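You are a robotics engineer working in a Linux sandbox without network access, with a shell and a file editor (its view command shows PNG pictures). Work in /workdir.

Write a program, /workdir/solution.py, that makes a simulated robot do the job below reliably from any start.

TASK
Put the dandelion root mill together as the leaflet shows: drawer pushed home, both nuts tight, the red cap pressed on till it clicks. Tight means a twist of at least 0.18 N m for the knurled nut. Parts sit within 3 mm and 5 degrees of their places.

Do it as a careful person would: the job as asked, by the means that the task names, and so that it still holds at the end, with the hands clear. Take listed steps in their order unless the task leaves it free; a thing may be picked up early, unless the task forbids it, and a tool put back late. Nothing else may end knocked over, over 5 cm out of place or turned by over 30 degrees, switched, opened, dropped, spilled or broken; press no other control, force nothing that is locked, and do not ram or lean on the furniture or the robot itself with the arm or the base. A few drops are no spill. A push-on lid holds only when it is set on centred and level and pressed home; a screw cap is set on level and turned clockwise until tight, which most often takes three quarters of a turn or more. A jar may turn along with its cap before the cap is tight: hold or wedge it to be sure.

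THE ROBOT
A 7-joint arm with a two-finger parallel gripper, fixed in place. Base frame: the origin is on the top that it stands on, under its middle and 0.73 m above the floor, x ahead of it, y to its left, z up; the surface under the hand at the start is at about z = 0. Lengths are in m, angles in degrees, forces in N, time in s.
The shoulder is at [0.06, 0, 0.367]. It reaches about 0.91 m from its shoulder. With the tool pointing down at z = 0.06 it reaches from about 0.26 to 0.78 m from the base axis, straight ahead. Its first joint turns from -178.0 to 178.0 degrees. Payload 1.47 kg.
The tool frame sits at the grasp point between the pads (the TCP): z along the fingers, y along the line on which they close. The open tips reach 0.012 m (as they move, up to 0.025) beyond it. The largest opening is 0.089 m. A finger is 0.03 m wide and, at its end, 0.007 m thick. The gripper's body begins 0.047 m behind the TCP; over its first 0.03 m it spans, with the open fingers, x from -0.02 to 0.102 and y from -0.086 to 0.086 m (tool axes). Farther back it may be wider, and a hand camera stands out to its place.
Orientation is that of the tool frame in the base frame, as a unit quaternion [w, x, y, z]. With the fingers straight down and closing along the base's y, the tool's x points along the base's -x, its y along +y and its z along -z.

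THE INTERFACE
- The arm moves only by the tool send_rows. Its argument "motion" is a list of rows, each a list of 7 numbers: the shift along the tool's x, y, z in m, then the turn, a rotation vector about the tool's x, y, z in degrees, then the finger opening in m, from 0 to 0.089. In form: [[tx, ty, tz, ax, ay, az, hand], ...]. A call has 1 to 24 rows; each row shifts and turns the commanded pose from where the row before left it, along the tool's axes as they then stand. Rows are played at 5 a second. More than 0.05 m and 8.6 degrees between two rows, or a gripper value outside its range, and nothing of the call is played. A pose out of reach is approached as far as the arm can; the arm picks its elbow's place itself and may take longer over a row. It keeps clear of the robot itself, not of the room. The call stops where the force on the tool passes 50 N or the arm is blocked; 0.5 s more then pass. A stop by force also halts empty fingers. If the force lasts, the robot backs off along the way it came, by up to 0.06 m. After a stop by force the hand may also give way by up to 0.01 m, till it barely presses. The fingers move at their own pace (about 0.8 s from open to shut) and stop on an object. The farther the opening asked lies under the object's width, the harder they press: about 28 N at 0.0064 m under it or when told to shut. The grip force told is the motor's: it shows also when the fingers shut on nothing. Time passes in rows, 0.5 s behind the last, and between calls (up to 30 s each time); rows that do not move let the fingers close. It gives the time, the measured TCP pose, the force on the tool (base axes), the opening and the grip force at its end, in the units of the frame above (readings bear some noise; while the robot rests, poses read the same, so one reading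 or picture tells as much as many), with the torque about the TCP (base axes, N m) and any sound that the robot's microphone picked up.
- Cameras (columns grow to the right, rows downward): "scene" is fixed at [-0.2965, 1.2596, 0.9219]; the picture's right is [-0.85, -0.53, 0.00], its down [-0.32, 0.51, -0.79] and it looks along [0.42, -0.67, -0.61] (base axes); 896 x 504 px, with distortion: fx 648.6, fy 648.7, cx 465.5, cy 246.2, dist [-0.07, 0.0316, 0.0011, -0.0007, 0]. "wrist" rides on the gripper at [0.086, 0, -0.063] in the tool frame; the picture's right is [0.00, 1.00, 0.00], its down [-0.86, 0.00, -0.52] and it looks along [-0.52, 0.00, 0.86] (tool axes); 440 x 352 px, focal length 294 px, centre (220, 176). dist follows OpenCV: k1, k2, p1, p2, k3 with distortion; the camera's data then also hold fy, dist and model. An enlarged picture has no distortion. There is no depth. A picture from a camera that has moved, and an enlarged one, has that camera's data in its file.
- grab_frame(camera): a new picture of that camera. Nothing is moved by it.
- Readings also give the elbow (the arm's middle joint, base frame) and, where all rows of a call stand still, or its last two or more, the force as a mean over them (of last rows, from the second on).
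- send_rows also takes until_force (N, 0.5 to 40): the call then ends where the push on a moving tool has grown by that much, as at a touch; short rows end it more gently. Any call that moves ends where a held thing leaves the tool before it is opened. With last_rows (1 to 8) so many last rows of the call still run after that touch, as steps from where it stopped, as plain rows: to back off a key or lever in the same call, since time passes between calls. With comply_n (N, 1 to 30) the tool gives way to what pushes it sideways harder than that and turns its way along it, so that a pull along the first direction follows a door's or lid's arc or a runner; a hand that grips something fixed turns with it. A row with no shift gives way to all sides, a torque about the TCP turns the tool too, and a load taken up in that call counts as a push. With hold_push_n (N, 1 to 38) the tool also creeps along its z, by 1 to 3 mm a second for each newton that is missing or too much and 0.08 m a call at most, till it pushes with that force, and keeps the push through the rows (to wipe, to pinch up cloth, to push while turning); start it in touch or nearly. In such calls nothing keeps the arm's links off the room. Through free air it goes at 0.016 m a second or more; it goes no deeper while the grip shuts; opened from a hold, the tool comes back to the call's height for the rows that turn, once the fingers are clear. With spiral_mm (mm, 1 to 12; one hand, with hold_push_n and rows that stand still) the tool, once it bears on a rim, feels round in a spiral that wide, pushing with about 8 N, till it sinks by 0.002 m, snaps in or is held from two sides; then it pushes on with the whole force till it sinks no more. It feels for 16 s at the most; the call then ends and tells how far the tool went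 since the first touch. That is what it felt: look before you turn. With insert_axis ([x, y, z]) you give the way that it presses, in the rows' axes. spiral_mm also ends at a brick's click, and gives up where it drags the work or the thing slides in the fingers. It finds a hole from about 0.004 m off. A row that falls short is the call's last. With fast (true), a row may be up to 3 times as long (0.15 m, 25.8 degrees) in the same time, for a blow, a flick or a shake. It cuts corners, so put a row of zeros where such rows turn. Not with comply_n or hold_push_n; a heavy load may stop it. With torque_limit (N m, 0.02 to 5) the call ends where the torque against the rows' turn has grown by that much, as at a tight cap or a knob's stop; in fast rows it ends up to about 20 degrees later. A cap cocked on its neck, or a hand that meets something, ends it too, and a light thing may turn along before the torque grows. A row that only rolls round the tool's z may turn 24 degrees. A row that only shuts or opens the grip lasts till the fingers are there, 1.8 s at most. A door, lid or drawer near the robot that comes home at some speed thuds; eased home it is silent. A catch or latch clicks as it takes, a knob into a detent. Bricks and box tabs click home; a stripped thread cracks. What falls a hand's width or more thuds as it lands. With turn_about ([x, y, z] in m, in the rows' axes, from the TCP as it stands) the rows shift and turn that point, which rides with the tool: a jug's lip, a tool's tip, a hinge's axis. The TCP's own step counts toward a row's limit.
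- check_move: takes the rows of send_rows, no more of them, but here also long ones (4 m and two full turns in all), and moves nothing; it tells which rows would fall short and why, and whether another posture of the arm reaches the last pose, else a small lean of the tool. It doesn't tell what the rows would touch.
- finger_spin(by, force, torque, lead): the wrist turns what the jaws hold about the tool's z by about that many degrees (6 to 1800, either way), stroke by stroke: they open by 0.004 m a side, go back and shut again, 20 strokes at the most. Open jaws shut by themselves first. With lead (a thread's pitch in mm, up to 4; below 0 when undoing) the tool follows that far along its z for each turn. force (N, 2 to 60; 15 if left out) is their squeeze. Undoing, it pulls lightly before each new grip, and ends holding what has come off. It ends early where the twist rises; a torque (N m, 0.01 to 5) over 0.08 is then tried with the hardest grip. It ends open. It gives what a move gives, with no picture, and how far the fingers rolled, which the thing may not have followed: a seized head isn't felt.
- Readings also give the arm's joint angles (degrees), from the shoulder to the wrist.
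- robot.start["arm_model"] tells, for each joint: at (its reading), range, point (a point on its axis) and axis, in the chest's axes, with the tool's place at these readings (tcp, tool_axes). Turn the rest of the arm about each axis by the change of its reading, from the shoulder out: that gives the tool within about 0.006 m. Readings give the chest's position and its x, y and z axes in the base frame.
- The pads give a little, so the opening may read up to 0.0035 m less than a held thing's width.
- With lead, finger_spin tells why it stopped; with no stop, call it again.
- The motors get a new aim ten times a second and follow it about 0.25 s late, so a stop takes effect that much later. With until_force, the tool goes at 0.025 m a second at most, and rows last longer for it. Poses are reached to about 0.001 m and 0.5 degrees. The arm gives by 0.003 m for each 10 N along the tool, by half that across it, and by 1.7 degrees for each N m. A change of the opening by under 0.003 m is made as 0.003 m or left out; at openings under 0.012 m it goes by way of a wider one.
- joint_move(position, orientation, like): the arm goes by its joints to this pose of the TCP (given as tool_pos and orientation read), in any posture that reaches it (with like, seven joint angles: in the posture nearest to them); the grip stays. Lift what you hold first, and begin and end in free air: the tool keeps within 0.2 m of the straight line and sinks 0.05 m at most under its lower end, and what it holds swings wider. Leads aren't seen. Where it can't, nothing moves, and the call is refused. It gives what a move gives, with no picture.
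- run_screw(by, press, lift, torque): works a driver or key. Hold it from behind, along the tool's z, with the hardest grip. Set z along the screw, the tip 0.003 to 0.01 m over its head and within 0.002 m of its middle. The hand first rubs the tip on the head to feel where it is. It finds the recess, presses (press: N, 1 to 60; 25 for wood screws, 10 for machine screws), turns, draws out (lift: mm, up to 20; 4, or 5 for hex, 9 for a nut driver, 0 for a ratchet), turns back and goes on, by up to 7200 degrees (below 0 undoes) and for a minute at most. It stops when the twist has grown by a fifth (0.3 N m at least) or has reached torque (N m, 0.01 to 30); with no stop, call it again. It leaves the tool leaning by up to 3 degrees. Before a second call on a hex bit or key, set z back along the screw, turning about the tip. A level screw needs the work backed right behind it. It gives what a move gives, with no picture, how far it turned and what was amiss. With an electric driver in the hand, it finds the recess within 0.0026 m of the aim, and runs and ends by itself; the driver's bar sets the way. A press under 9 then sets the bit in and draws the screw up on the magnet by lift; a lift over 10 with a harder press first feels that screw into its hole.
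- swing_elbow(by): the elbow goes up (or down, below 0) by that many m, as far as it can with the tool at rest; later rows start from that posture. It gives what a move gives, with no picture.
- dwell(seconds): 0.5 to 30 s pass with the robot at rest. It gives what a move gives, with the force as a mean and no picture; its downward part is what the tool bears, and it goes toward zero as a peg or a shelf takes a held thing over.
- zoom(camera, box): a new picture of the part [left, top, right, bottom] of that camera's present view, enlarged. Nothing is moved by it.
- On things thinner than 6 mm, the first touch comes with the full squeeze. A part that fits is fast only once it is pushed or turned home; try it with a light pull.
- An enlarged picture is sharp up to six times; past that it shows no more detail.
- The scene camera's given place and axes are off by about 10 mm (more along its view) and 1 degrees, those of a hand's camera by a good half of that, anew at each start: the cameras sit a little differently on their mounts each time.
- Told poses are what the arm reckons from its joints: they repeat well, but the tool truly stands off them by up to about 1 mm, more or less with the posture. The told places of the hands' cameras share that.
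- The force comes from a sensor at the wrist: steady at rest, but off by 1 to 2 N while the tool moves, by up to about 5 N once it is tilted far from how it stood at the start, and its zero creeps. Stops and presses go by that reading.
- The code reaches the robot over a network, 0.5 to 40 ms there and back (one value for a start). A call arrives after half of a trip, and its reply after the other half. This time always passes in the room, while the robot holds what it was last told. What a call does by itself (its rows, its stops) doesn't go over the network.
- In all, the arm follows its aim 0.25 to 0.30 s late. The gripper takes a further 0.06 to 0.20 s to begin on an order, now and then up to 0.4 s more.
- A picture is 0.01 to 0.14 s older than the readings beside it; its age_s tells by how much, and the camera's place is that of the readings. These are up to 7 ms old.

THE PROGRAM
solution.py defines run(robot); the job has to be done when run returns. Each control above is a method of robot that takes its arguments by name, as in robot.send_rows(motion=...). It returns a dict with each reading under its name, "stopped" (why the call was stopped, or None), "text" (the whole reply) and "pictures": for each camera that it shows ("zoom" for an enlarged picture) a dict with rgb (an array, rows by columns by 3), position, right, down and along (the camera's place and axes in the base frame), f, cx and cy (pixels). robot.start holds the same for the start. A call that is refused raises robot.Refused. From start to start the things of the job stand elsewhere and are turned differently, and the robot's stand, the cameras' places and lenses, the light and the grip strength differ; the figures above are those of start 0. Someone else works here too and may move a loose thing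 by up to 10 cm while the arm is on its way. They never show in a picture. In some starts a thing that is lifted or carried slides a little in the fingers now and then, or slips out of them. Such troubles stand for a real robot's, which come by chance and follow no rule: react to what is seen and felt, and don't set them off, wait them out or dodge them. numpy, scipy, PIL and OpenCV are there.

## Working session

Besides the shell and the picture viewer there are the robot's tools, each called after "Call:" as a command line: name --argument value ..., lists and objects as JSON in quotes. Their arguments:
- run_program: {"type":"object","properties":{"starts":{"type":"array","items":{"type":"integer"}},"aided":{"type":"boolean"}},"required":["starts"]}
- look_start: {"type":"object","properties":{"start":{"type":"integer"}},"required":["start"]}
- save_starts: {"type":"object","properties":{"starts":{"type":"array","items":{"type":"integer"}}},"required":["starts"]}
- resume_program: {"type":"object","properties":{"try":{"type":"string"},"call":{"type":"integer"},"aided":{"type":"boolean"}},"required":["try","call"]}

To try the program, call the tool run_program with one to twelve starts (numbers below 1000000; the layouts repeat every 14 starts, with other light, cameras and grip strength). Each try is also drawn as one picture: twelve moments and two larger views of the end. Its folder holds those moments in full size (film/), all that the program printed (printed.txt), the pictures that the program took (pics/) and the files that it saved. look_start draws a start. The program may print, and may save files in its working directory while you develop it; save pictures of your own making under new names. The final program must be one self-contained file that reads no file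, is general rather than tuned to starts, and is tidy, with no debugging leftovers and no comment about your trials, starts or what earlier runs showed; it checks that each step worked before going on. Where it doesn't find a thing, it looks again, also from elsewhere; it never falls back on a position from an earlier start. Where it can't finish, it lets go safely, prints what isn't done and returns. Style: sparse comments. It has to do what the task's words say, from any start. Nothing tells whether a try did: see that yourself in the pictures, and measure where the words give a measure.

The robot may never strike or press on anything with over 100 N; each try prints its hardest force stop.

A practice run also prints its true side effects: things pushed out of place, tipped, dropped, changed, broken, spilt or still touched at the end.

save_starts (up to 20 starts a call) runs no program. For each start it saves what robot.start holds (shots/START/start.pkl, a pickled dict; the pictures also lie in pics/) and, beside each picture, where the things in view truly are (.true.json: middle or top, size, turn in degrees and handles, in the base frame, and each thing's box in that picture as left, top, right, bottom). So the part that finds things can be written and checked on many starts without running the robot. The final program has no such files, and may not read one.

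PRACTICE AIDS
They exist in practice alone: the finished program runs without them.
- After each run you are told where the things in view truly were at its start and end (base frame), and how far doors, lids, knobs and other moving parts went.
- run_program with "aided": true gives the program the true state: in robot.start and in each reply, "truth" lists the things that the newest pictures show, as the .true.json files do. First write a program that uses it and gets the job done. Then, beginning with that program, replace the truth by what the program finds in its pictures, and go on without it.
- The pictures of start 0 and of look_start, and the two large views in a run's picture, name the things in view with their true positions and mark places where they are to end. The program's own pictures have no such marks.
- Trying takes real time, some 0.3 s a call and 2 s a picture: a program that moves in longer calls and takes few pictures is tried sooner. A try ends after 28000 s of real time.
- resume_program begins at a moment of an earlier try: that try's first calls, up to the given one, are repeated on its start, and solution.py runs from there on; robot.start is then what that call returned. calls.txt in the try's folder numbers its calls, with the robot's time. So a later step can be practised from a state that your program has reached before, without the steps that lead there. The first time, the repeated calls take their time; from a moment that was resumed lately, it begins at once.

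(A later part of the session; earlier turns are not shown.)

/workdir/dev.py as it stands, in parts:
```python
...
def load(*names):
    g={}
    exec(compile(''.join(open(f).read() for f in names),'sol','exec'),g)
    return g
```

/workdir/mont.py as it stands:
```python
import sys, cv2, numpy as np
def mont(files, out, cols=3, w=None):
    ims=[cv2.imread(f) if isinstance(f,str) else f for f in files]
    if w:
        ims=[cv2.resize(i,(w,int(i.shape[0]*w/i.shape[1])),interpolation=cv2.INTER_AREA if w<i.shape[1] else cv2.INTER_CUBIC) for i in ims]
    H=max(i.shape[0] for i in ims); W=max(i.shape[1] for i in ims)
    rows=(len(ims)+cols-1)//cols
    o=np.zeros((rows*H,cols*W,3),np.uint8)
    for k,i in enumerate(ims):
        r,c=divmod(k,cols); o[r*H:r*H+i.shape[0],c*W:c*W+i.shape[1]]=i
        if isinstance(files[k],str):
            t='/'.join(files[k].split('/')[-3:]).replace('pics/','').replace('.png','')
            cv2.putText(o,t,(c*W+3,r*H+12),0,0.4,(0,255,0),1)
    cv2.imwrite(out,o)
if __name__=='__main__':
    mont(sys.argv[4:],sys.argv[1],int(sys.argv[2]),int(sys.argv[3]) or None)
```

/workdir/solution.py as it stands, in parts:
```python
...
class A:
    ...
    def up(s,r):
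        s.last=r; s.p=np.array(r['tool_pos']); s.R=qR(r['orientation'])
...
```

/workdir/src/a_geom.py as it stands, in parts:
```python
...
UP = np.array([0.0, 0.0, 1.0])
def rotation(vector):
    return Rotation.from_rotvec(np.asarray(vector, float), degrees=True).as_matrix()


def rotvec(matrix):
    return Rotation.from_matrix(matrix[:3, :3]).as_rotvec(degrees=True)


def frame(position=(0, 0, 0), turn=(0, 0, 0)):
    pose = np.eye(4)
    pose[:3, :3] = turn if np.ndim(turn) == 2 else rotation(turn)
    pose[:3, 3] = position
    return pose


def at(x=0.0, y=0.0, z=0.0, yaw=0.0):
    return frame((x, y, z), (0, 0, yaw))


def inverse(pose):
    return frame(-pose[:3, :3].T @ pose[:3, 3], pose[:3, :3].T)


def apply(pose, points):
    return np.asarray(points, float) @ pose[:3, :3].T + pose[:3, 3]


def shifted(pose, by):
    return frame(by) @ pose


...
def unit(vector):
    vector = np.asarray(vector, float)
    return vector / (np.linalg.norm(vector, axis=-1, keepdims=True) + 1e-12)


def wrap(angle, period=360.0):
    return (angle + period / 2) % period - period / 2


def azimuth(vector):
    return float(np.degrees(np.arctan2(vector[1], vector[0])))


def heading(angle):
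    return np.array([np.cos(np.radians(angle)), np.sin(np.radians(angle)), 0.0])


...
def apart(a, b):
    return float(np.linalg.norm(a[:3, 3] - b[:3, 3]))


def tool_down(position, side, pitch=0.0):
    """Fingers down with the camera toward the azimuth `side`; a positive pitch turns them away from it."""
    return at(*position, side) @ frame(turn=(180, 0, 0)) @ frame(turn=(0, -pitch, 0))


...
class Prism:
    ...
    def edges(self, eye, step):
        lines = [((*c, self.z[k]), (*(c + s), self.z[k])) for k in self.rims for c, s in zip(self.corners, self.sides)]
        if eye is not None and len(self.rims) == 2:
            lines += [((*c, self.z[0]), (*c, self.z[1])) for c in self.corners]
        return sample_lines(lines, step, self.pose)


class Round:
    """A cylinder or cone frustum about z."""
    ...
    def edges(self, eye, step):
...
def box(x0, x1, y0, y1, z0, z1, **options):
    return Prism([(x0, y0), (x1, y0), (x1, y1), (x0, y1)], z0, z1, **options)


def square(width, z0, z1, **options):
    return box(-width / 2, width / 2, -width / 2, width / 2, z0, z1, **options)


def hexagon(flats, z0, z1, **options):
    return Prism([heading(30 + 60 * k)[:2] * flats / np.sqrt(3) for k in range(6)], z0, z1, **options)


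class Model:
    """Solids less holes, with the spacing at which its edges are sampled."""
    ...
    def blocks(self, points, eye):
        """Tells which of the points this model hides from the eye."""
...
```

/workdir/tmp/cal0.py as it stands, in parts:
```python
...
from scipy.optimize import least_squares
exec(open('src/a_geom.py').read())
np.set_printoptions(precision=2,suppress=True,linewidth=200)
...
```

```bash
cd /workdir; cat > src/c_vision.py <<'EOF'
# ---------------------------------------------------------------- pictures

class View:
    """A picture and its camera. `mount` is the camera's true pose relative to its told one."""

    def __init__(self, picture, mount=None, screens=()):
        rgb = np.asarray(picture["rgb"], np.float32)
        self.f, self.centre = picture["f"], np.array([picture["cx"], picture["cy"]])
        if picture.get("dist") is not None:
            lens = np.array([[self.f, 0, self.centre[0]], [0, picture["fy"], self.centre[1]], [0, 0, 1]])
            ideal = np.array([[self.f, 0, self.centre[0]], [0, self.f, self.centre[1]], [0, 0, 1]])
            rgb = cv2.undistort(rgb, lens, np.array(picture["dist"], float), None, ideal)
        self.image = np.log(cv2.GaussianBlur(rgb, (0, 0), 0.6) + 20)
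        self.size = np.array(rgb.shape[1::-1])
        axes = np.array([picture["right"], picture["down"], picture["along"]]).T
        self.told = frame(np.array(picture["position"]) * 1000, Rotation.from_matrix(axes).as_matrix())
        self.mount = np.eye(4) if mount is None else mount
        self.screens = list(screens)

    @property
    def pose(self):
        return self.told @ self.mount

    @property
    def eye(self):
        return self.pose[:3, 3]

    def project(self, points, pose=None):
        local = apply(inverse(self.pose if pose is None else pose), points)
        return local[..., :2] / np.maximum(local[..., 2:], 1.0) * self.f + self.centre - 0.5

    def holds(self, pixels, margin=2):
        return ((pixels >= margin) & (pixels <= self.size - 1 - margin)).all(-1)

    def shows(self, points, others=()):
        seen = self.holds(self.project(points))
        for model, pose in [*self.screens, *others]:
            if seen.any():
                back = inverse(pose)
                seen[seen] = ~model.blocks(apply(back, points[seen]), apply(back, self.eye))
        return seen

    def sample(self, pixels):
        maps = np.ascontiguousarray(pixels, np.float32).reshape(len(pixels), -1, 2)
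        values = cv2.remap(self.image, maps, None, cv2.INTER_LINEAR, borderMode=cv2.BORDER_REPLICATE)
        return values.reshape(*pixels.shape[:-1], 3)


class Trace:
    """The visible edges of one model in one view, and where the picture has edges near them."""

    def __init__(self, view, model, pose, others=()):
        self.view = view
        points, tangents = model.edges(apply(inverse(pose), view.eye))
        seen = view.shows(apply(pose, points), others)
        self.points, self.tangents = points[seen], tangents[seen]

    def match(self, pose, reach):
        view, world = self.view, apply(pose, self.points)
        pixels = view.project(world)
        along = unit(view.project(apply(pose, self.points + 0.1 * self.tangents)) - pixels)
        self.normals = along[:, ::-1] * (1, -1)
        self.scale = view.f / np.linalg.norm(world - view.eye, axis=1).mean()
        self.reach = max(reach * self.scale, 2.0)
        steps = np.arange(-np.ceil(self.reach) - 2, np.ceil(self.reach) + 2.1, 0.5)
        lines = pixels[:, None] + steps[None, :, None] * self.normals[:, None]
        strips = [view.sample(lines + k * along[:, None]) for k in (-1.5, 0, 1.5)]
        profile = np.mean(strips, 0)
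        across = np.linalg.norm(profile[:, 2:] - profile[:, :-2], axis=2)
        lengthwise = np.linalg.norm(strips[2] - strips[0], axis=2)[:, 1:-1] / 3
        before, here, after = across[:, :-2], across[:, 1:-1], across[:, 2:]
        peak = (here >= before) & (here > after) & (here > 0.015) & (here > 2 * lengthwise[:, 1:-1])
        peak &= view.holds(lines[:, 2:-2], 1)
        offsets = steps[2:-2] + 0.25 * (before - after) / np.minimum(before - 2 * here + after, -1e-6)
        merit = peak * here / (here + 0.08) * np.exp(-(offsets / self.reach) ** 2)
        best = (np.arange(len(pixels)), merit.argmax(1))
        self.weights = peak[best] * here[best] / (here[best] + 0.05)
        self.targets = pixels + np.where(peak[best], offsets[best], 0)[:, None] * self.normals

    def errors(self, pose, camera=None):
        return ((self.view.project(apply(pose, self.points), camera) - self.targets) * self.normals).sum(1)

    def agrees(self, pose):
        return (self.weights > 0.3) & (np.abs(self.errors(pose)) < max(1.0, 0.35 * self.scale))


def solve(residuals, weights, widths, priors):
    """Robust Gauss-Newton from zero, with a prior spread for each unknown."""
    x = np.zeros(len(priors))
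    base = residuals(x)
    jacobian = np.array([residuals(d * 0.01) - base for d in np.eye(len(x))]).T / 0.01
    for _ in range(8):
        w = weights / (1 + ((base + jacobian @ x) / widths) ** 2) ** 2
        x = -np.linalg.solve(jacobian.T @ (jacobian * w[:, None]) + np.diag(1 / np.square(priors)), jacobian.T @ (w * base))
    return x


FLAT = (20, 20, 1e-4, 1e-4, 1e-4, 20)


def fit(model, pose, views, reach=4.0, freedom=FLAT, others=()):
    """Moves the model onto the pictures' edges; gives its pose and the share of its edges that were met."""
    pose = pose.copy()
    reaches = [r for r in (12, 8, 5, 3, 2, 1.2, 0.8) if r < reach]
    traces = []
    for k, r in enumerate([reach, reach] + reaches + [0.6]):
        if k % 3 == 0:
            traces = [t for t in (Trace(v, model, pose, others) for v in views) if len(t.points) > 5]
        if not traces:
            return pose, 0.0
        for t in traces:
            t.match(pose, r)
        x = solve(lambda d: np.concatenate([t.errors(pose @ frame(d[:3], d[3:])) for t in traces]),
                  np.concatenate([t.weights for t in traces]),
                  np.concatenate([np.full(len(t.points), t.reach * 0.6) for t in traces]), freedom)
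        pose = pose @ frame(x[:3], x[3:])
    return pose, float(np.concatenate([t.agrees(pose) for t in traces]).mean())


def fit_mount(model, pose, views, mount, reach=8.0):
    """Fits a fixed thing and the camera's mounting together; `mount` is changed in place."""
    pose = pose.copy()
    for r in [reach, reach] + [r for r in (5, 3, 3, 2, 1.2, 0.8, 0.6, 0.6) if r <= reach]:
        traces = [t for t in (Trace(v, model, pose) for v in views) if len(t.points) > 5]
        for t in traces:
            t.match(pose, r)
        x = solve(lambda d: np.concatenate([t.errors(pose @ frame(d[:3], d[3:6]), t.view.pose @ frame(d[6:9], d[9:]))
                                            for t in traces]),
                  np.concatenate([t.weights for t in traces]),
                  np.concatenate([np.full(len(t.points), t.reach * 0.6) for t in traces]),
                  (20, 20, 1, 1e-4, 1e-4, 20, 5, 5, 5, 1, 1, 1))
        pose = pose @ frame(x[:3], x[3:6])
        mount[:] = mount @ frame(x[6:9], x[9:])
    return pose, float(np.concatenate([t.agrees(pose) for t in traces]).mean())

EOF
cat > devlib.py <<'EOF'
import pickle, cv2, numpy as np, glob, json, time, sys
for _f in ['src/a_geom.py','src/b_models.py','src/c_vision.py']:
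    try: exec(compile(open('/workdir/'+_f).read(),_f,'exec'))
    except FileNotFoundError: pass
from mont import mont
np.set_printoptions(precision=2,suppress=True,linewidth=200)
def draw(view, items, k=2):
    im=np.clip(np.exp(view.image)-20,0,255).astype(np.uint8)[:,:,::-1]
    im=cv2.resize(im,None,fx=k,fy=k,interpolation=cv2.INTER_CUBIC)
    for model,pose in items:
        t=Trace(view,model,pose,[o for o in items if o[0] is not model])
        if len(t.points)<2: continue
        t.match(pose,0.6)
        for p,ok in zip(view.project(apply(pose,t.points)),t.agrees(pose)):
            cv2.circle(im,tuple(np.round(((p+.5)*k-.5)*8).astype(int)),8,(0,255,0) if ok else (255,0,255),-1,cv2.LINE_AA,3)
    return im
def fitdims(make, dims, pose, views, free, mount=None, reach=(3,3,2,1.2,.8,.6,.6), freedom=FLAT):
    """fit model dimensions: match at fixed correspondences via nearest model point shift"""
    dims=dict(dims)
    from scipy.spatial import cKDTree
    for r in reach:
        m=make(dims)
        tr=[t for t in (Trace(v,m,pose) for v in views) if len(t.points)>5]
        for t in tr: t.match(pose,r)
        shifts=[]
        for key in free:
            d2=dict(dims); d2[key]+=0.01; m2=make(d2); row=[]
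            for t in tr:
                e=apply(inverse(pose),t.view.eye)
                P=np.vstack([s.edges(e,m.step)[0] for s in m2.solids]+[s.edges(None,m.step)[0] for s in m2.holes])
                dd,i=cKDTree(P).query(t.points); row.append((P[i]-t.points)/0.01*(dd<0.05)[:,None])
            shifts.append(row)
        base=[t.points.copy() for t in tr]
        def res(d):
            out=[]
            for j,t in enumerate(tr):
                t.points=base[j]+sum(d[12+k]*shifts[k][j] for k in range(len(free)))
                out.append(t.errors(pose@frame(d[:3],d[3:6]),t.view.pose@frame(d[6:9],d[9:12])))
            return np.concatenate(out)
        x=solve(res,np.concatenate([t.weights for t in tr]),np.concatenate([np.full(len(t.points),t.reach*.6) for t in tr]),list(freedom)+([5,5,5,1,1,1] if mount is not None else [1e-4]*6)+[2]*len(free))
        pose=pose@frame(x[:3],x[3:6])
        if mount is not None: mount[:]=mount@frame(x[6:9],x[9:12])
        for k,key in enumerate(free): dims[key]+=x[12+k]
    print({k:round(float(v),2) for k,v in dims.items()}, pose[:3,3], rotvec(pose))
    return dims,pose
EOF
cat > tmp/m1.py <<'EOF'
from devlib import *
L=pickle.load(open('runs/004_start0/log.pkl','rb'))
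mount=frame([-4.11,3.9,3.33],[-0.33,0.48,-0.71])
V=[View(l['pic'],mount) for l in L]
def mill(d):
    s=[box(-d['w'],d['w'],-d['f'],d['b'],d['z0'],d['z1']), box(-d['bw'],d['bw'],-d['bf'],d['bb'],0,d['bz'])]
    for k in(-1,1):
        s.append(Round(d['sr'],d['z1']-1,d['sz'],at(k*d['sx'],0)))
        s.append(box(*sorted((k*d['wi'],k*d['wo'])),-d['wf'],d['wb'],d['bz']-1,d['z0']+1))
        for y in(-d['cf'],d['cb']): s.append(Round(d['cr'],5,d['cz'],at(k*d['cx'],y),rims=(1,),flanks=False))
    h=[hexagon(d['hx'],d['hz'],d['z1']+0.01),Round(d['pr'],d['hz']-20,d['hz']+.01,rims=(1,))]
    h+=[Round(d['qr'],d['hz']-20,d['hz']+.01,frame(heading(45*k)*d['qR']),rims=(1,)) for k in range(8)]
    return Model(s,h,2.5)
d=dict(w=60,f=52,b=56,z0=66,z1=81,bw=78,bf=80,bb=62,bz=10,sr=3,sz=147,sx=46.5,wi=44,wo=56,wf=50,wb=54,cf=70,cb=55,cr=4,cz=11,cx=70,hx=41,hz=74,pr=4,qr=2,qR=13.5)
pose=at(372.7,428.4,0,-90)
vs=V[:20]+[V[33],V[34],V[22]]
d,pose=fitdims(mill,d,pose,vs,[k for k in d],mount)
d,pose=fitdims(mill,d,pose,vs,[k for k in d],mount)
print(mount[:3,3],rotvec(mount))
pickle.dump(mount,open('tmp/mount0.pkl','wb'))
mont([draw(V[i],[(mill(d),pose)]) for i in (0,1,7,13)],'tmp/m.png',2)
EOF
time PYTHONPATH=. python3 tmp/m1.py
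```

```text
Traceback (most recent call last):
  File "/workdir/tmp/m1.py", line 1, in <module>
    from devlib import *
  File "/workdir/devlib.py", line 1, in <module>
    import pickle, cv2, numpy as np, glob, json, time, sys
ModuleNotFoundError: No module named 'cv2'

real	0m0.028s
user	0m0.024s
sys	0m0.004s
```

View /workdir/tmp/m.png

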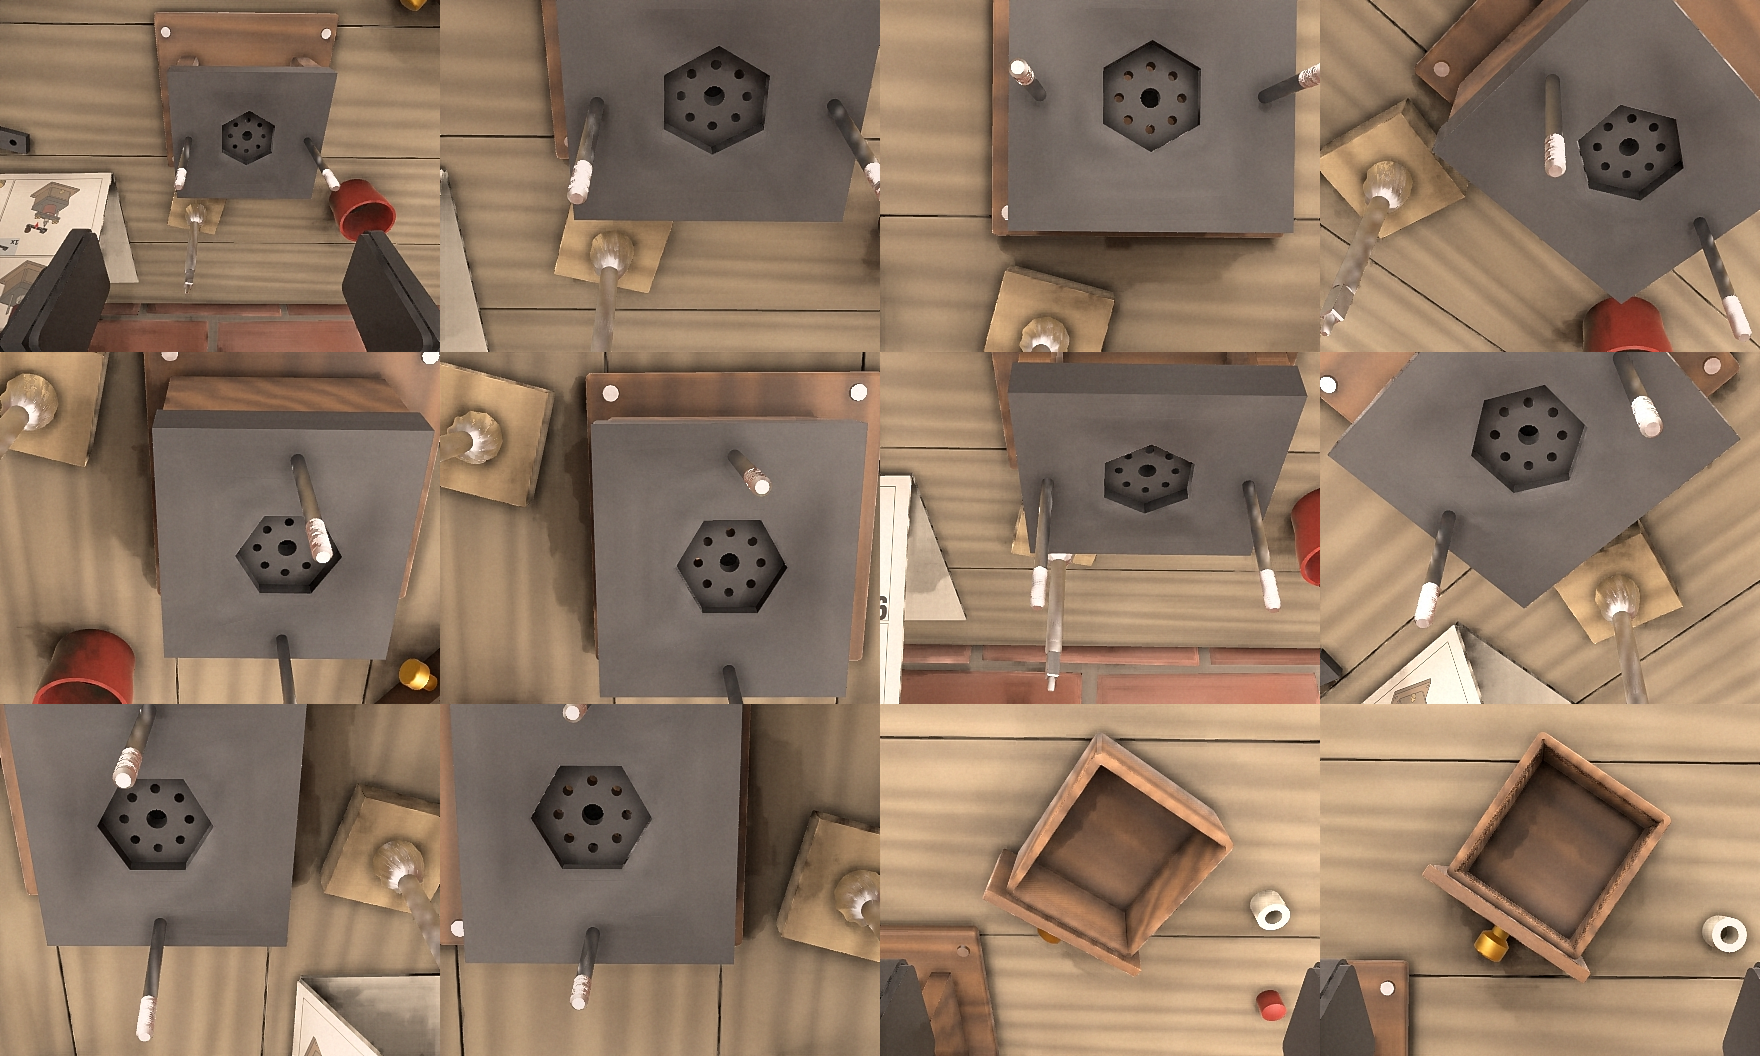

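```bash
cd /workdir; cat > py <<'EOF'
#!/bin/bash
cd /workdir; PYTHONPATH=$PYTHONPATH:/workdir OMP_NUM_THREADS=1 OPENBLAS_NUM_THREADS=1 exec python3 "$@"
EOF
chmod +x py; time ./py tmp/m1.py
```

```text
{'w': 59.88, 'f': 51.96, 'b': 57.03, 'z0': 61.64, 'z1': 81.36, 'bw': 80.16, 'bf': 84.84, 'bb': 64.14, 'bz': 7.91, 'sr': 2.79, 'sz': 148.74, 'sx': 46.84, 'wi': 44.18, 'wo': 57.92, 'wf': 49.6, 'wb': 55.05, 'cf': 69.99, 'cb': 54.77, 'cr': 4.05, 'cz': 11.65, 'cx': 69.96, 'hx': 40.57, 'hz': 73.77, 'pr': 4.03, 'qr': 1.73, 'qR': 13.46} [372.68 428.57   0.  ] [ -0.    -0.   -89.88]
{'w': 59.88, 'f': 51.96, 'b': 57.03, 'z0': 61.64, 'z1': 81.37, 'bw': 80.18, 'bf': 84.87, 'bb': 65.86, 'bz': 7.82, 'sr': 2.8, 'sz': 148.74, 'sx': 46.85, 'wi': 44.19, 'wo': 57.93, 'wf': 49.61, 'wb': 55.06, 'cf': 70.0, 'cb': 54.79, 'cr': 4.05, 'cz': 11.64, 'cx': 69.98, 'hx': 40.58, 'hz': 73.79, 'pr': 4.03, 'qr': 1.74, 'qR': 13.46} [372.67 428.58   0.  ] [ -0.    -0.   -89.89]
[-3.37  4.73  2.03] [-0.24  0.32 -0.58]
real	0m30.851s
user	0m30.550s
sys	0m0.222s
```

View /workdir/tmp/m.png

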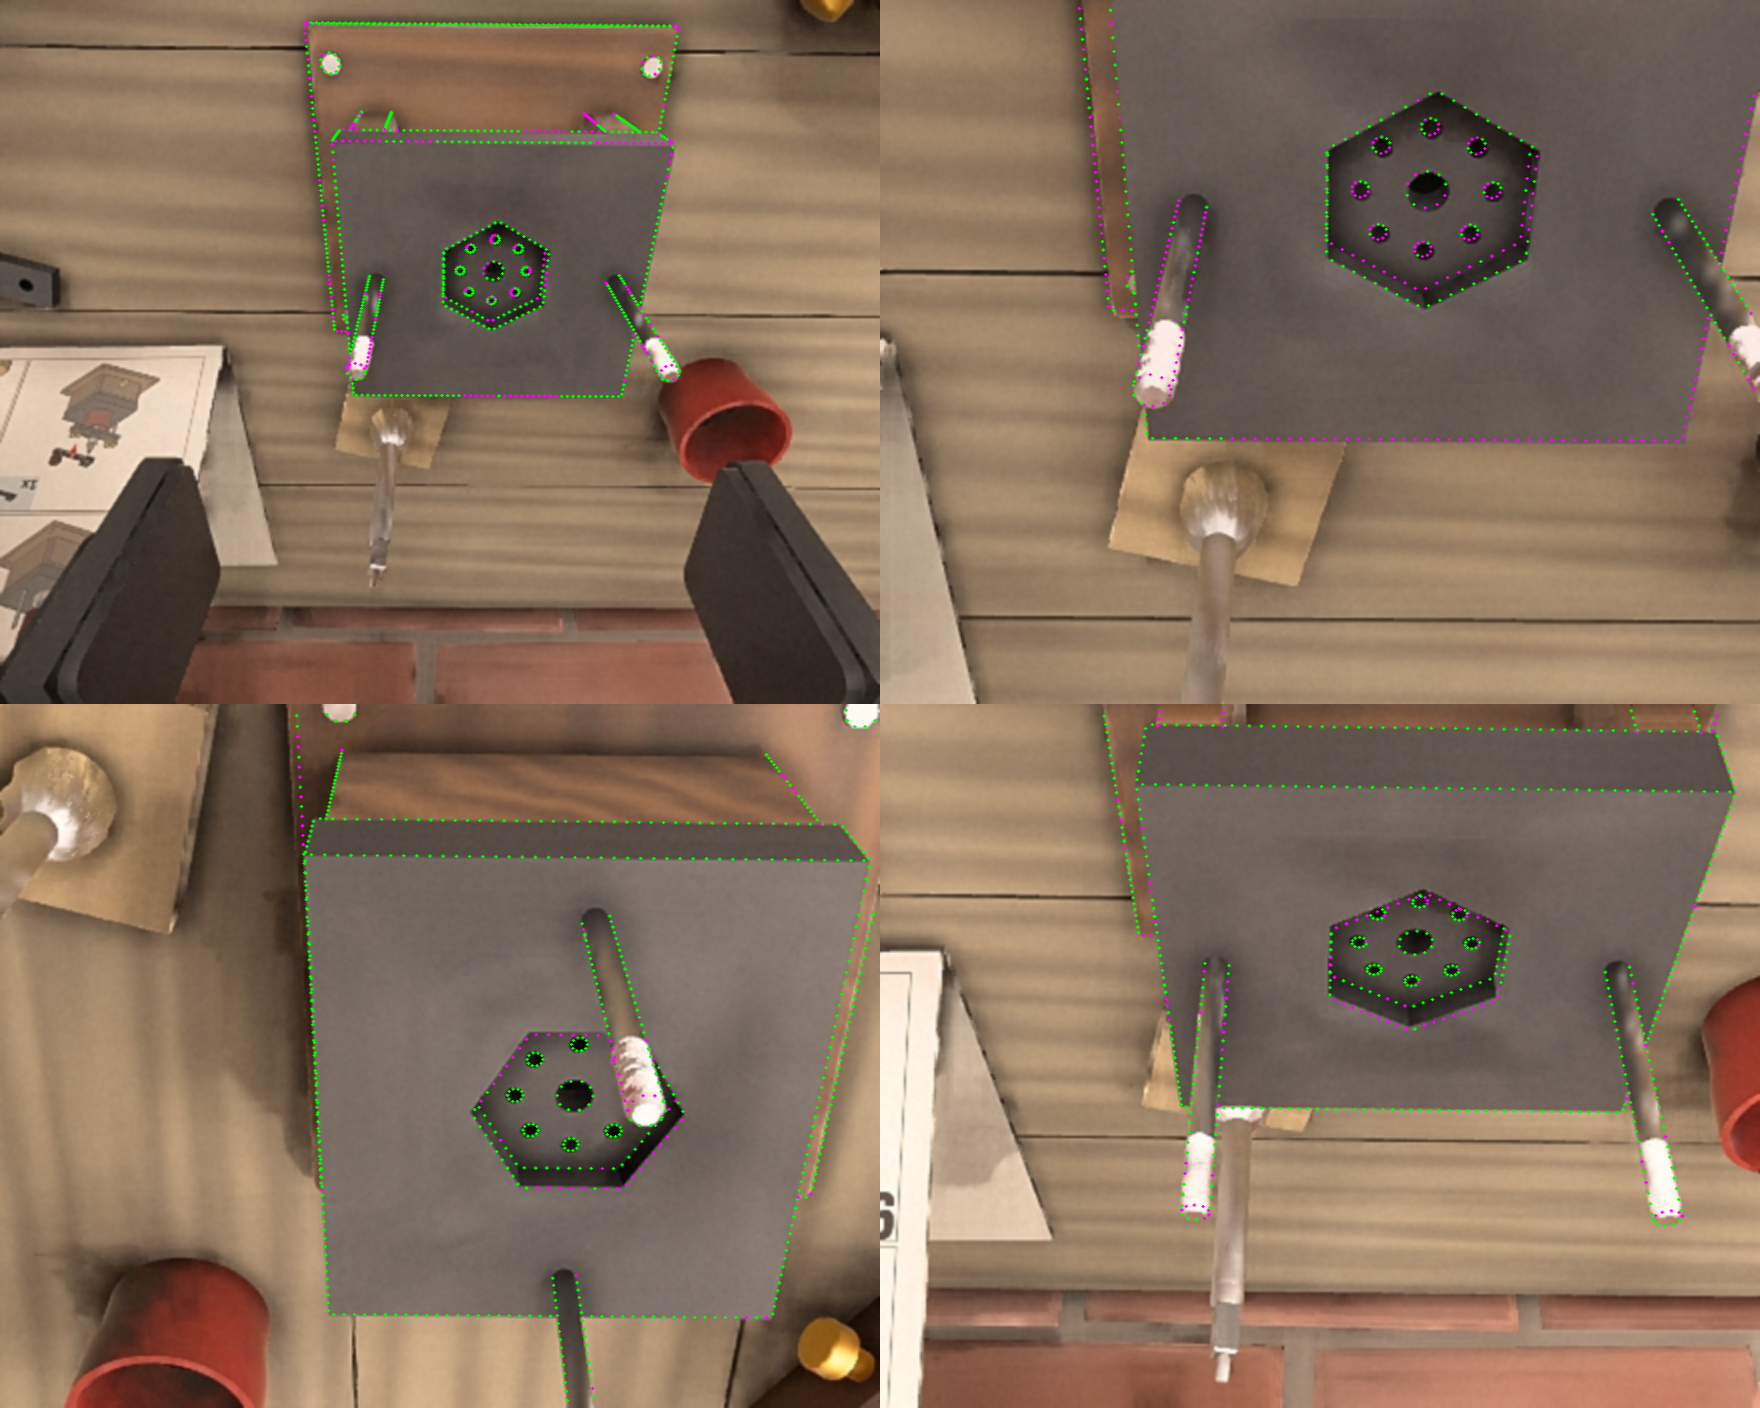

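```bash
cd /workdir; cat > tmp/m2.py <<'EOF'
from devlib import *
L=pickle.load(open('runs/004_start0/log.pkl','rb'))
mount=pickle.load(open('tmp/mount0.pkl','rb'))
V=[View(l['pic'],mount) for l in L]
ims=[]
def go(name,make,d,pose,idx,fixed=(),show=None,zf=1):
    print(name)
    vs=[V[i] for i in idx]
    pose,s=fit(make(d),pose,vs,4)
    d,pose=fitdims(make,d,pose,vs,[k for k in d if k not in fixed],freedom=(20,20,zf,1e-4,1e-4,20))
    for i in show or idx[:1]: ims.append(draw(V[i],[(make(d),pose)],2)[::1,::1])
AY=frame(turn=(90,0,0))
def drawer(d):
    return Model([box(-d['w'],d['w'],d['f']-.1,d['b'],0,d['h']),box(-d['pw'],d['pw'],d['pf'],d['f'],0,d['ph']),Round(d['kr'],d['k0'],d['k1'],at(z=d['kz'])@AY),Round(d['nr'],-d['pf'],d['k0'],at(z=d['kz'])@AY)],[box(-d['iw'],d['iw'],d['if'],d['ib'],d['iz'],d['h']+.01)],2.5)
go('drawer',drawer,dict(w=42,f=-33,b=59,h=44,pw=50,pf=-41,ph=48,kr=9,k0=50,k1=59,kz=24,nr=5,iw=37,ib=54,iz=4,**{'if':-28}),at(231,592,0,56),[20,21,22],show=[20,21,22],zf=1e-4)
go('collar',lambda d:Model([Round(d['r'],0,d['h'])],[Round(d['i'],-.01,d['h']+.01)],1),dict(r=10,h=16,i=5.4),at(268,701),[23,21,20],('h',))
go('hopper',lambda d:Model([Round(d['r0'],0,d['m'],rims=(0,)),Round(d['r0'],d['m'],d['h'],top_radius=d['r'],rims=(1,))],[Round(d['i0'],-.01,d['h']+.01,top_radius=d['i'])],2),dict(r0=26.5,m=14,r=29,h=46,i=26.5,i0=24),at(486,571),[29,30,31,0],('h',),show=[29,31])
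go('burr',lambda d:Model([hexagon(d['f'],0,d['h'])],[Round(d['i'],-.01,d['h']+.01)],1.5),dict(f=40,h=21,i=13),at(293,183,0,175),[38,39,40],('h',))
go('nut',lambda d:Model([Round(d['r'],0,d['h'])],[Round(d['i'],-.01,d['h']+.01)],1),dict(r=12,h=15,i=3.2),at(289,113,0,0),[41,42,43],('h',),show=[43])
go('bridge',lambda d:Model([box(-d['l'],d['l'],-d['w'],d['w'],0,d['t']),Round(d['r'],d['t'],d['h'])],[Round(d['i'],-.01,d['h']+.01)]+[Round(d['j'],-.01,d['t']+.01,at(k*d['x'])) for k in (-1,1)],1.5),dict(l=60,w=11,t=8,r=10.5,h=20,i=5.4,j=3.7,x=47),at(397,141,0,-107),[44,45,46],('h',))
go('crank',lambda d:Model([square(d['s'],0,d['sh']),box(d['s']/2,d['l'],-d['w'],d['w'],0,d['t']),Round(d['nr'],d['t'],d['k0'],at(d['x'])),Round(d['kr'],d['k0'],d['h'],at(d['x']))],[square(d['q'],-.01,d['sh']+.01)],1.5),dict(s=22,sh=12,l=85,w=7,t=5,nr=7,k0=18,x=78,kr=12,h=32,q=7.5),frame(heading(146)*-39.5)@at(192,334,0,146)@at(79,0,0,180) if 0 else at(192+39.5*0.829,334-39.5*0.559,0,146),[35,36,37],show=[35,37],zf=1e-4)
mont([cv2.resize(i,None,fx=.7,fy=.7,interpolation=cv2.INTER_AREA) for i in ims],'tmp/m.png',3)
EOF
time ./py tmp/m2.py
```

```text
drawer
{'w': 41.82, 'f': -32.54, 'b': 57.32, 'h': 40.44, 'pw': 50.08, 'pf': -39.41, 'ph': 46.7, 'kr': 8.25, 'k0': 49.27, 'k1': 58.48, 'kz': 25.46, 'nr': 7.06, 'iw': 37.12, 'ib': 52.64, 'iz': 4.2, 'if': -28.25} [230.03 591.19  -0.  ] [-0.   -0.   56.54]
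collar
{'r': 10.01, 'h': 16.0, 'i': 5.36} [268.78 699.57  -0.47] [-0.    0.    7.58]
hopper
{'r0': 27.2, 'm': -3.27, 'r': 29.84, 'h': 46.0, 'i': 26.93, 'i0': 24.35} [486.63 569.75  -0.35] [-0.   -0.   16.92]
burr
{'f': 40.09, 'h': 21.0, 'i': 14.3} [293.39 181.88  -0.3 ] [ -0.    -0.   175.23]
nut
{'r': 12.26, 'h': 15.0, 'i': 3.33} [289.46 112.25  -0.66] [  0.     0.   -40.52]
bridge
{'l': 59.92, 'w': 10.97, 't': 8.1, 'r': 10.51, 'h': 20.0, 'i': 5.24, 'j': 3.66, 'x': 46.96} [398.12 140.17  -0.26] [   0.      0.   -106.71]
crank
{'s': 22.01, 'sh': 11.58, 'l': 87.7, 'w': 7.12, 't': 2.26, 'nr': 6.61, 'k0': 16.51, 'x': 78.11, 'kr': 12.03, 'h': 28.47, 'q': 7.37} [225.82 311.61  -0.  ] [ -0.     0.   146.07]
real	0m3.474s
user	0m3.263s
sys	0m0.200s
```

View /workdir/tmp/m.png

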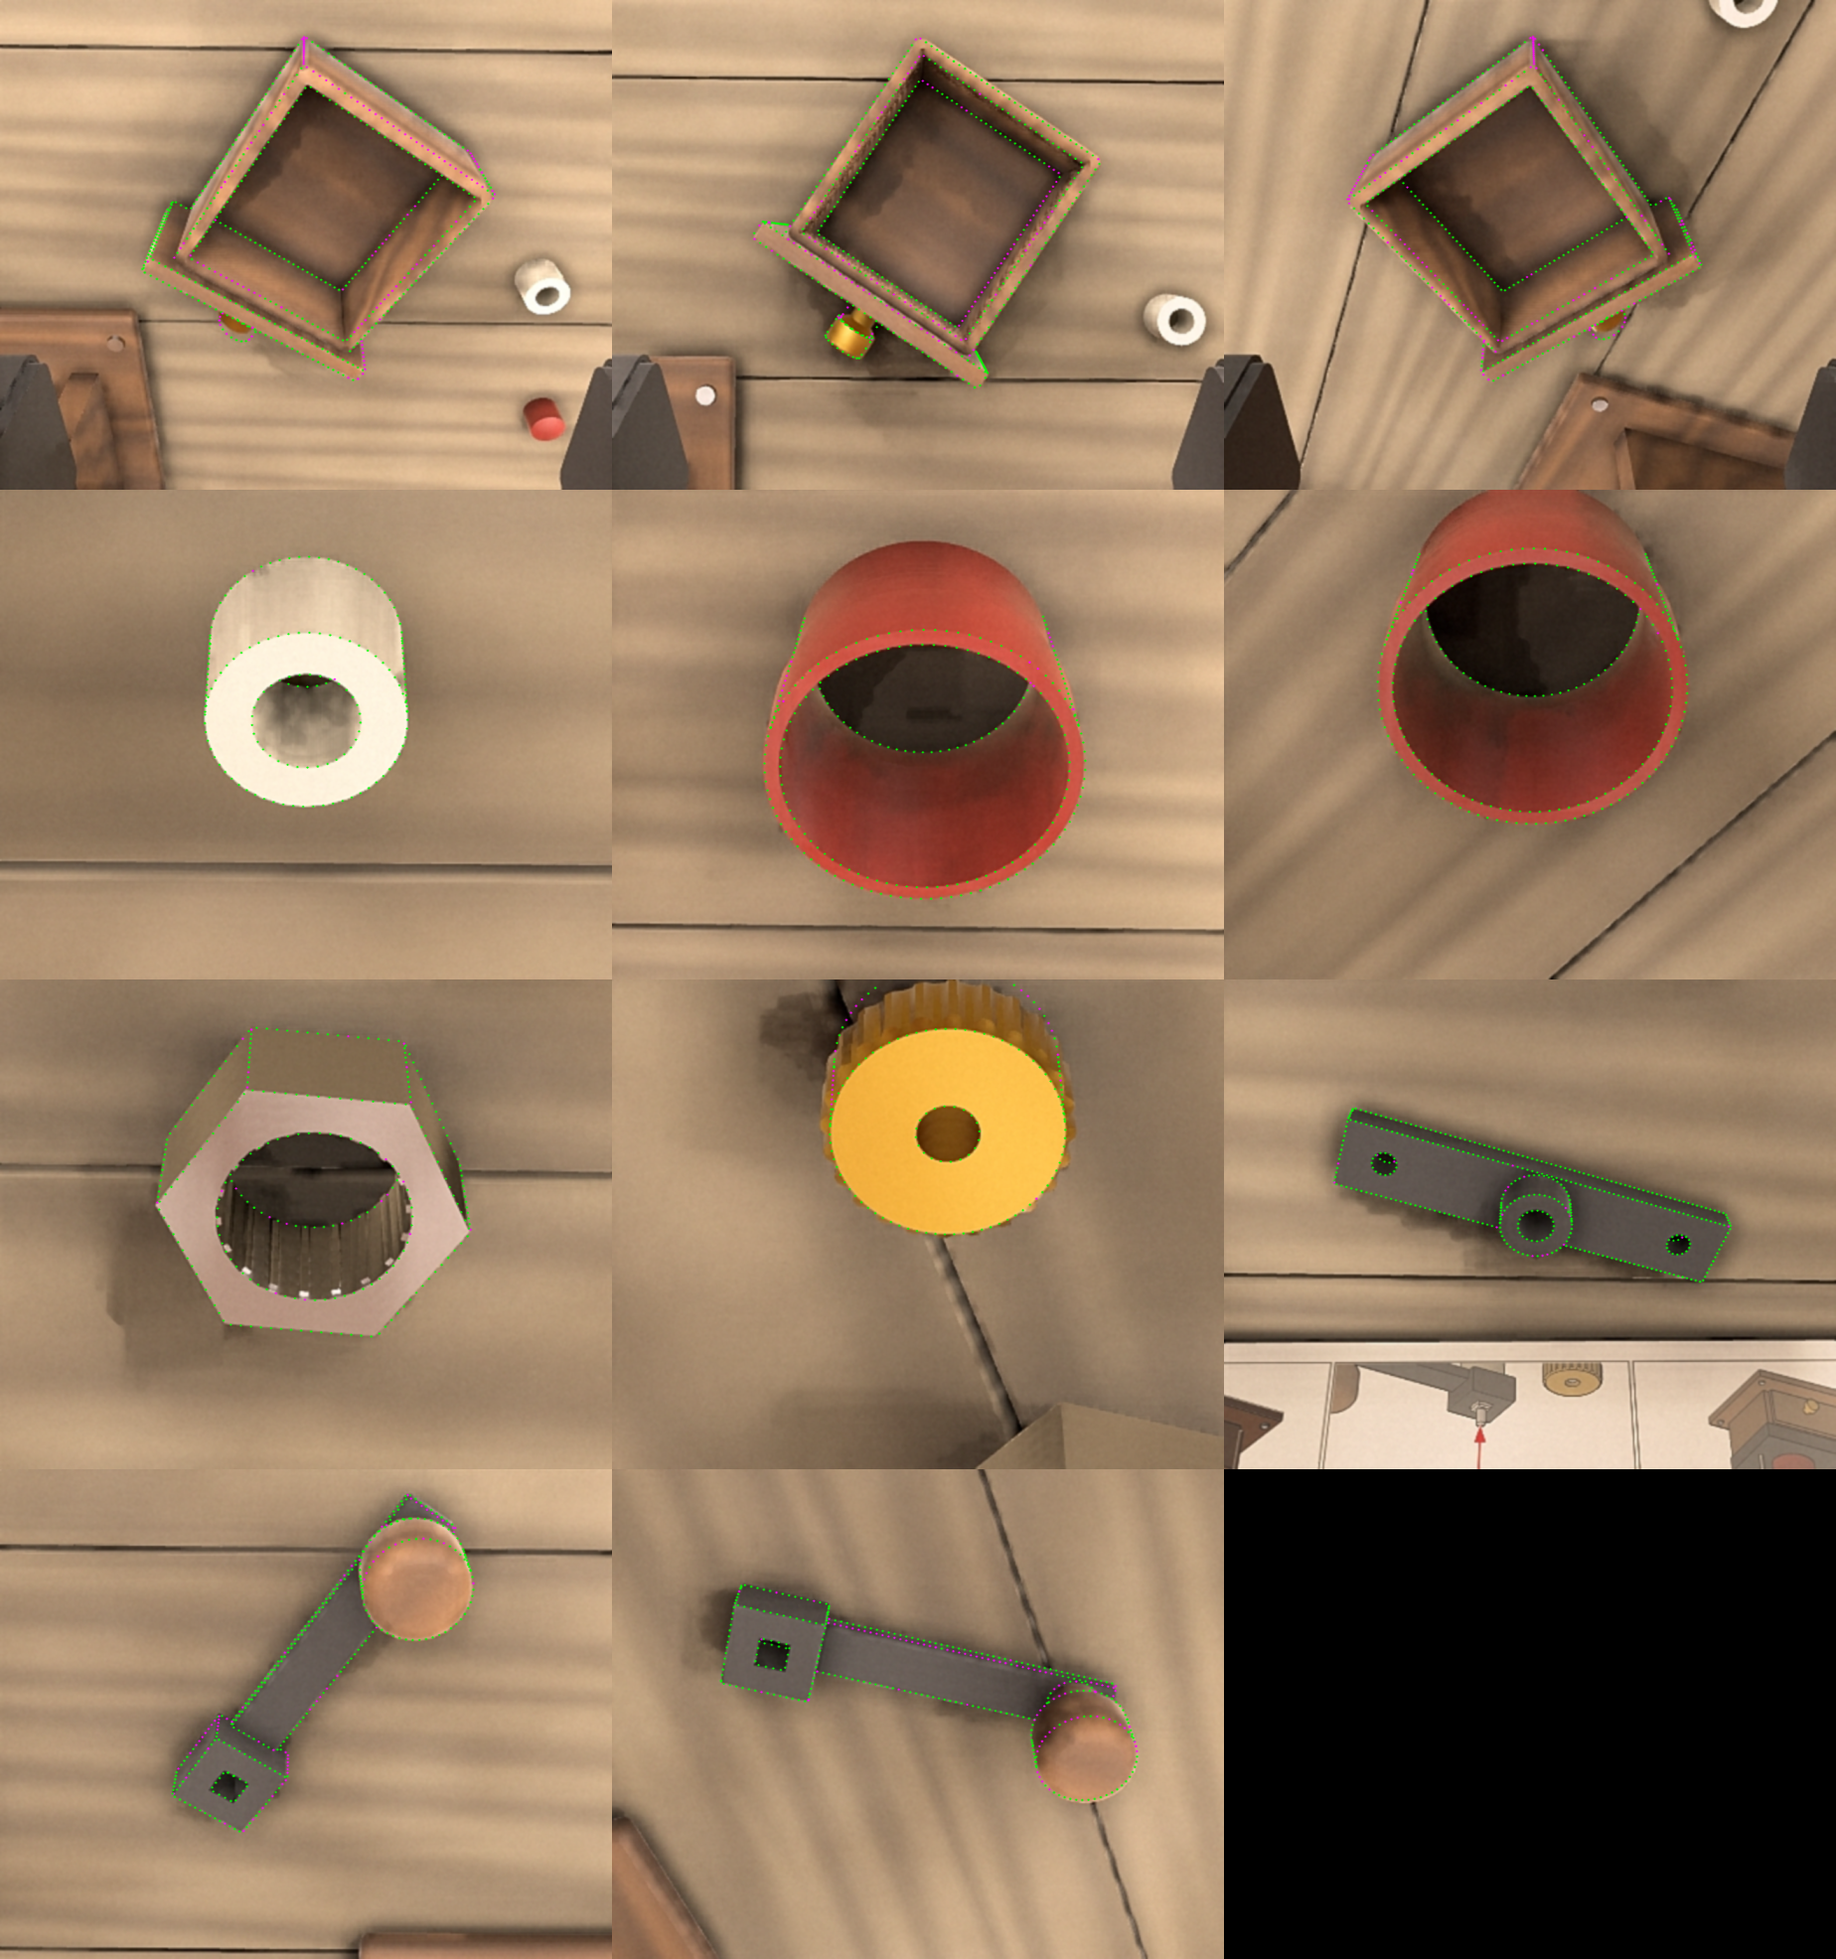

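```bash
cd /workdir
cat > src/d_arm.py <<'EOF'
# ---------------------------------------------------------------- the arm

OPEN = 89.0


class Kinematics:
    """The arm's chain, solved with the elbow up."""

    def __init__(self, start):
        model = start["arm_model"]
        chest = frame(np.array(start["chest position"]) * 1000)
        self.zero = np.array(model["at"])
        self.points = apply(chest, np.array(model["point"]) * 1000)
        self.axes = unit(model["axis"])
        self.tool = chest @ frame(np.array(model["tcp"]) * 1000, Rotation.from_matrix(np.array(model["tool_axes"]).T).as_matrix())
        self.hub = self.points[0] * (1, 1, 0)

    def forward(self, joints):
        pose, points, axes = np.eye(4), [], []
        turns = Rotation.from_rotvec(self.axes * (joints - self.zero)[:, None], degrees=True).as_matrix()
        for point, axis, turn in zip(self.points, self.axes, turns):
            points.append(apply(pose, point))
            axes.append(pose[:3, :3] @ axis)
            pose = pose @ frame(point - turn @ point, turn)
        return pose @ self.tool, np.array(points), np.array(axes)

    def bearing(self, point):
        return azimuth(point - self.hub)

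    def roll(self, pose):
        """About what the last joint reads at this pose."""
        return wrap(self.bearing(pose[:3, 3]) - azimuth(np.cross(UP, pose[:3, 1])))

    def solve(self, pose):
        """Joint angles for a pose, or None where they would lie near a limit."""
        joints = np.array([self.bearing(pose[:3, 3]), 20.0, 0, 105, 0, 55, self.roll(pose)])
        free = [0, 1, 3, 4, 5, 6]
        for _ in range(25):
            tool, points, axes = self.forward(joints)
            error = np.r_[pose[:3, 3] - tool[:3, 3], np.radians(rotvec(pose @ inverse(tool))) * 300]
            if np.abs(error).max() < 0.5:
                usable = 36 < joints[3] < 165 and -80 < joints[5] < 150 and abs(joints[6]) < 150
                return joints if usable and joints[1] < 110 and abs(joints[4]) < 80 else None
            jacobian = np.c_[np.cross(axes, tool[:3, 3] - points), axes * 300][free].T
            step = np.degrees(np.linalg.solve(jacobian.T @ jacobian + 30 * np.eye(6), jacobian.T @ error))
            joints[free] += step * min(1.0, 25 / np.abs(step).max())
        return None


class Arm:
    """Turns poses in the base frame into the robot's rows and keeps its last readings."""

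    def __init__(self, robot):
        self.robot = robot
        self.chain = Kinematics(robot.start)
        self.opening = OPEN
        self.read(robot.start)
        self.aim = self.pose

    def read(self, reply):
        w, x, y, z = reply["orientation"]
        self.pose = frame(np.array(reply["tool_pos"]) * 1000, Rotation.from_quat([x, y, z, w]).as_matrix())
        self.force, self.torque = np.array(reply["ft_force"]), np.array(reply["ft_torque"])
        self.gap, self.grip = reply["finger_gap"] * 1000, reply["finger_force"]
        self.joints = np.array(reply["joint angles"])
        self.stopped, self.text = reply["stopped"], reply["text"]

    def follow(self, poses, step=40.0, turn=8.0, **options):
        """Goes through the poses in straight lines; tells whether it got to the end without a stop."""
        rows, last = [], self.aim
        for pose in poses:
            way, swing = pose[:3, 3] - last[:3, 3], rotvec(inverse(last) @ pose)
            count = int(np.ceil(max(np.linalg.norm(way) / step, np.linalg.norm(swing) / turn, 1e-6)))
            for k in range(count):
                axes = last[:3, :3] @ rotation(swing * k / count)
                rows.append([*(way @ axes / count / 1000), *(swing / count)])
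            last = pose
        for k in range(0, len(rows), 24):
            self.send(rows[k:k + 24], **options)
            if self.stopped:
                return False
        self.aim = last
        return True

    def send(self, rows, **options):
        motion = [[float(v) for v in (*row, self.opening / 1000)] for row in rows]
        self.read(self.robot.send_rows(motion=motion, **options))
        if self.stopped or "hold_push_n" in options or "comply_n" in options:
            self.aim = self.pose

    def move(self, pose, **options):
        return self.follow([pose], **options)

    def rest(self, seconds=0.5):
        self.read(self.robot.dwell(seconds=seconds))

    def fingers(self, opening):
        self.opening = float(np.clip(opening, 0, OPEN))
        self.send([[0] * 6])

    def swing(self, pose):
        """Goes to a pose in free air by the joints, into the elbow-up posture."""
        x, y, z, w = Rotation.from_matrix(pose[:3, :3]).as_quat()
        self.read(self.robot.joint_move(position=[float(v) for v in pose[:3, 3] / 1000],
                                        orientation=[float(v) for v in (w, x, y, z)],
                                        like=[float(v) for v in self.chain.solve(pose)]))
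        self.aim = self.pose

    def arc(self, start, end):
        """Poses from start to end round the arm's foot, such that the last joint stays in its range."""
        ends = []
        for pose in (start, end):
            out = pose[:3, 3] - self.chain.hub
            bearing, roll = self.chain.bearing(pose[:3, 3]), self.chain.roll(pose)
            lean = rotvec(inverse(tool_down(pose[:3, 3], bearing - roll)) @ pose)
            ends.append(np.r_[np.hypot(out[0], out[1]), out[2], bearing, roll, lean])
        turned = abs((ends[1] - ends[0])[2] - (ends[1] - ends[0])[3])
        count = int(max(apart(start, end) / 36, turned / 7, np.linalg.norm((ends[1] - ends[0])[4:]) / 7)) + 1
        return [tool_down(self.chain.hub + heading(v[2]) * v[0] + UP * v[1], v[2] - v[3]) @ frame(turn=v[4:])
                for v in np.linspace(*ends, count + 1)[1:]]

EOF
cat > tmp/x.py <<'EOF'
import pickle
np.set_printoptions(precision=2,suppress=True,linewidth=200)
LENS=frame((86,0,-63),np.array([[0,1,0],[-.856,0,-.517],[-.517,0,.856]]).T)
def run(robot):
    a=Arm(robot); log=[]
    def rep(t,p): print(t,a.pose[:3,3]-p[:3,3],rotvec(a.pose@inverse(p)),a.joints,a.force,a.stopped,a.gap)
    def shot(name,cam='wrist',t=None,z=1):
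        if z==1: pic=robot.grab_frame(camera=cam)['pictures'][cam]
        else:
            v=View(robot.start['pictures'][cam]); 
            if cam=='wrist': v.told=a.pose@LENS; v.mount=frame([-3.4,4.7,2],[-.24,.32,-.58])
            c=v.project(np.array(t,float)); h=v.size/2/z; c=np.clip(c,h,v.size-h)
            pic=robot.zoom(camera=cam,box=[float(x) for x in (*(c-h),*(c+h))])['pictures']['zoom']
        log.append(dict(name=name,pic=dict(pic),pose=a.pose,gap=a.gap))
    def goto(p,h=260):
        print('ik',a.chain.solve(p))
        s=a.aim.copy(); s[2,3]=max(s[2,3],h); e=p.copy(); e[2,3]=max(e[2,3],h)
        a.follow([s]+a.arc(s,e)+[p]); rep('moved',p); a.rest(); rep('rest',p)
    def look(name,t,side,pitch,d,z):
        R=tool_down((0,0,0),side,pitch)@LENS
        p=shifted(tool_down((0,0,0),side,pitch),np.array(t)-R[:3,2]*d-R[:3,3])
        goto(p); shot(name,t=t,z=z)
    for side in (60,150,-30):
        p=tool_down((200,500,200),side); goto(p); a.rest(); rep('rest2',p); a.rest(2); rep('rest3',p)
        shot('hand','scene',(200,500,290),3)
    for g in (89,60,40,25,10,0):
        a.fingers(g); shot('fing'); shot('hand','scene',(200,500,220),6); rep('g',p)
    a.fingers(89)
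    look('spindle',(494,381,110),-60,-20,220,4); shot('spindle',t=(494,381,35),z=4)
    look('spindle',(494,381,110),120,-20,220,4); shot('spindle',t=(494,381,35),z=4)
    look('spindle',(494,381,110),170,-10,220,4); shot('spindle',t=(494,381,35),z=4)
    look('spindle',(494,381,130),120,31,200,6); shot('spindle',t=(494,381,25),z=4)
    look('cap',(357,721,10),-60,0,200,6)
    look('cap',(357,721,10),-40,-20,200,6)
    look('nut',(289,113,10),0,0,200,6)
    look('nut',(289,113,10),100,-25,200,6)
    look('crank',(192,334,10),60,-25,200,2)
    look('crank',(192,334,10),-50,-25,200,2)
    look('drawer',(231,592,25),-35,-25,250,2)
    look('drawer',(231,592,25),130,-15,250,2)
    look('hopper',(486,571,25),130,-20,220,3)
    look('leaflet',(550,75,130),120,0,420,1)
    look('leaflet',(550,75,130),130,20,420,1)
    look('mill',(372,428,40),170,-25,260,1.5)
    pickle.dump(log,open('log.pkl','wb'))
EOF
cat src/a_geom.py src/c_vision.py src/d_arm.py tmp/x.py > solution.py
```

```text
(no output)
```

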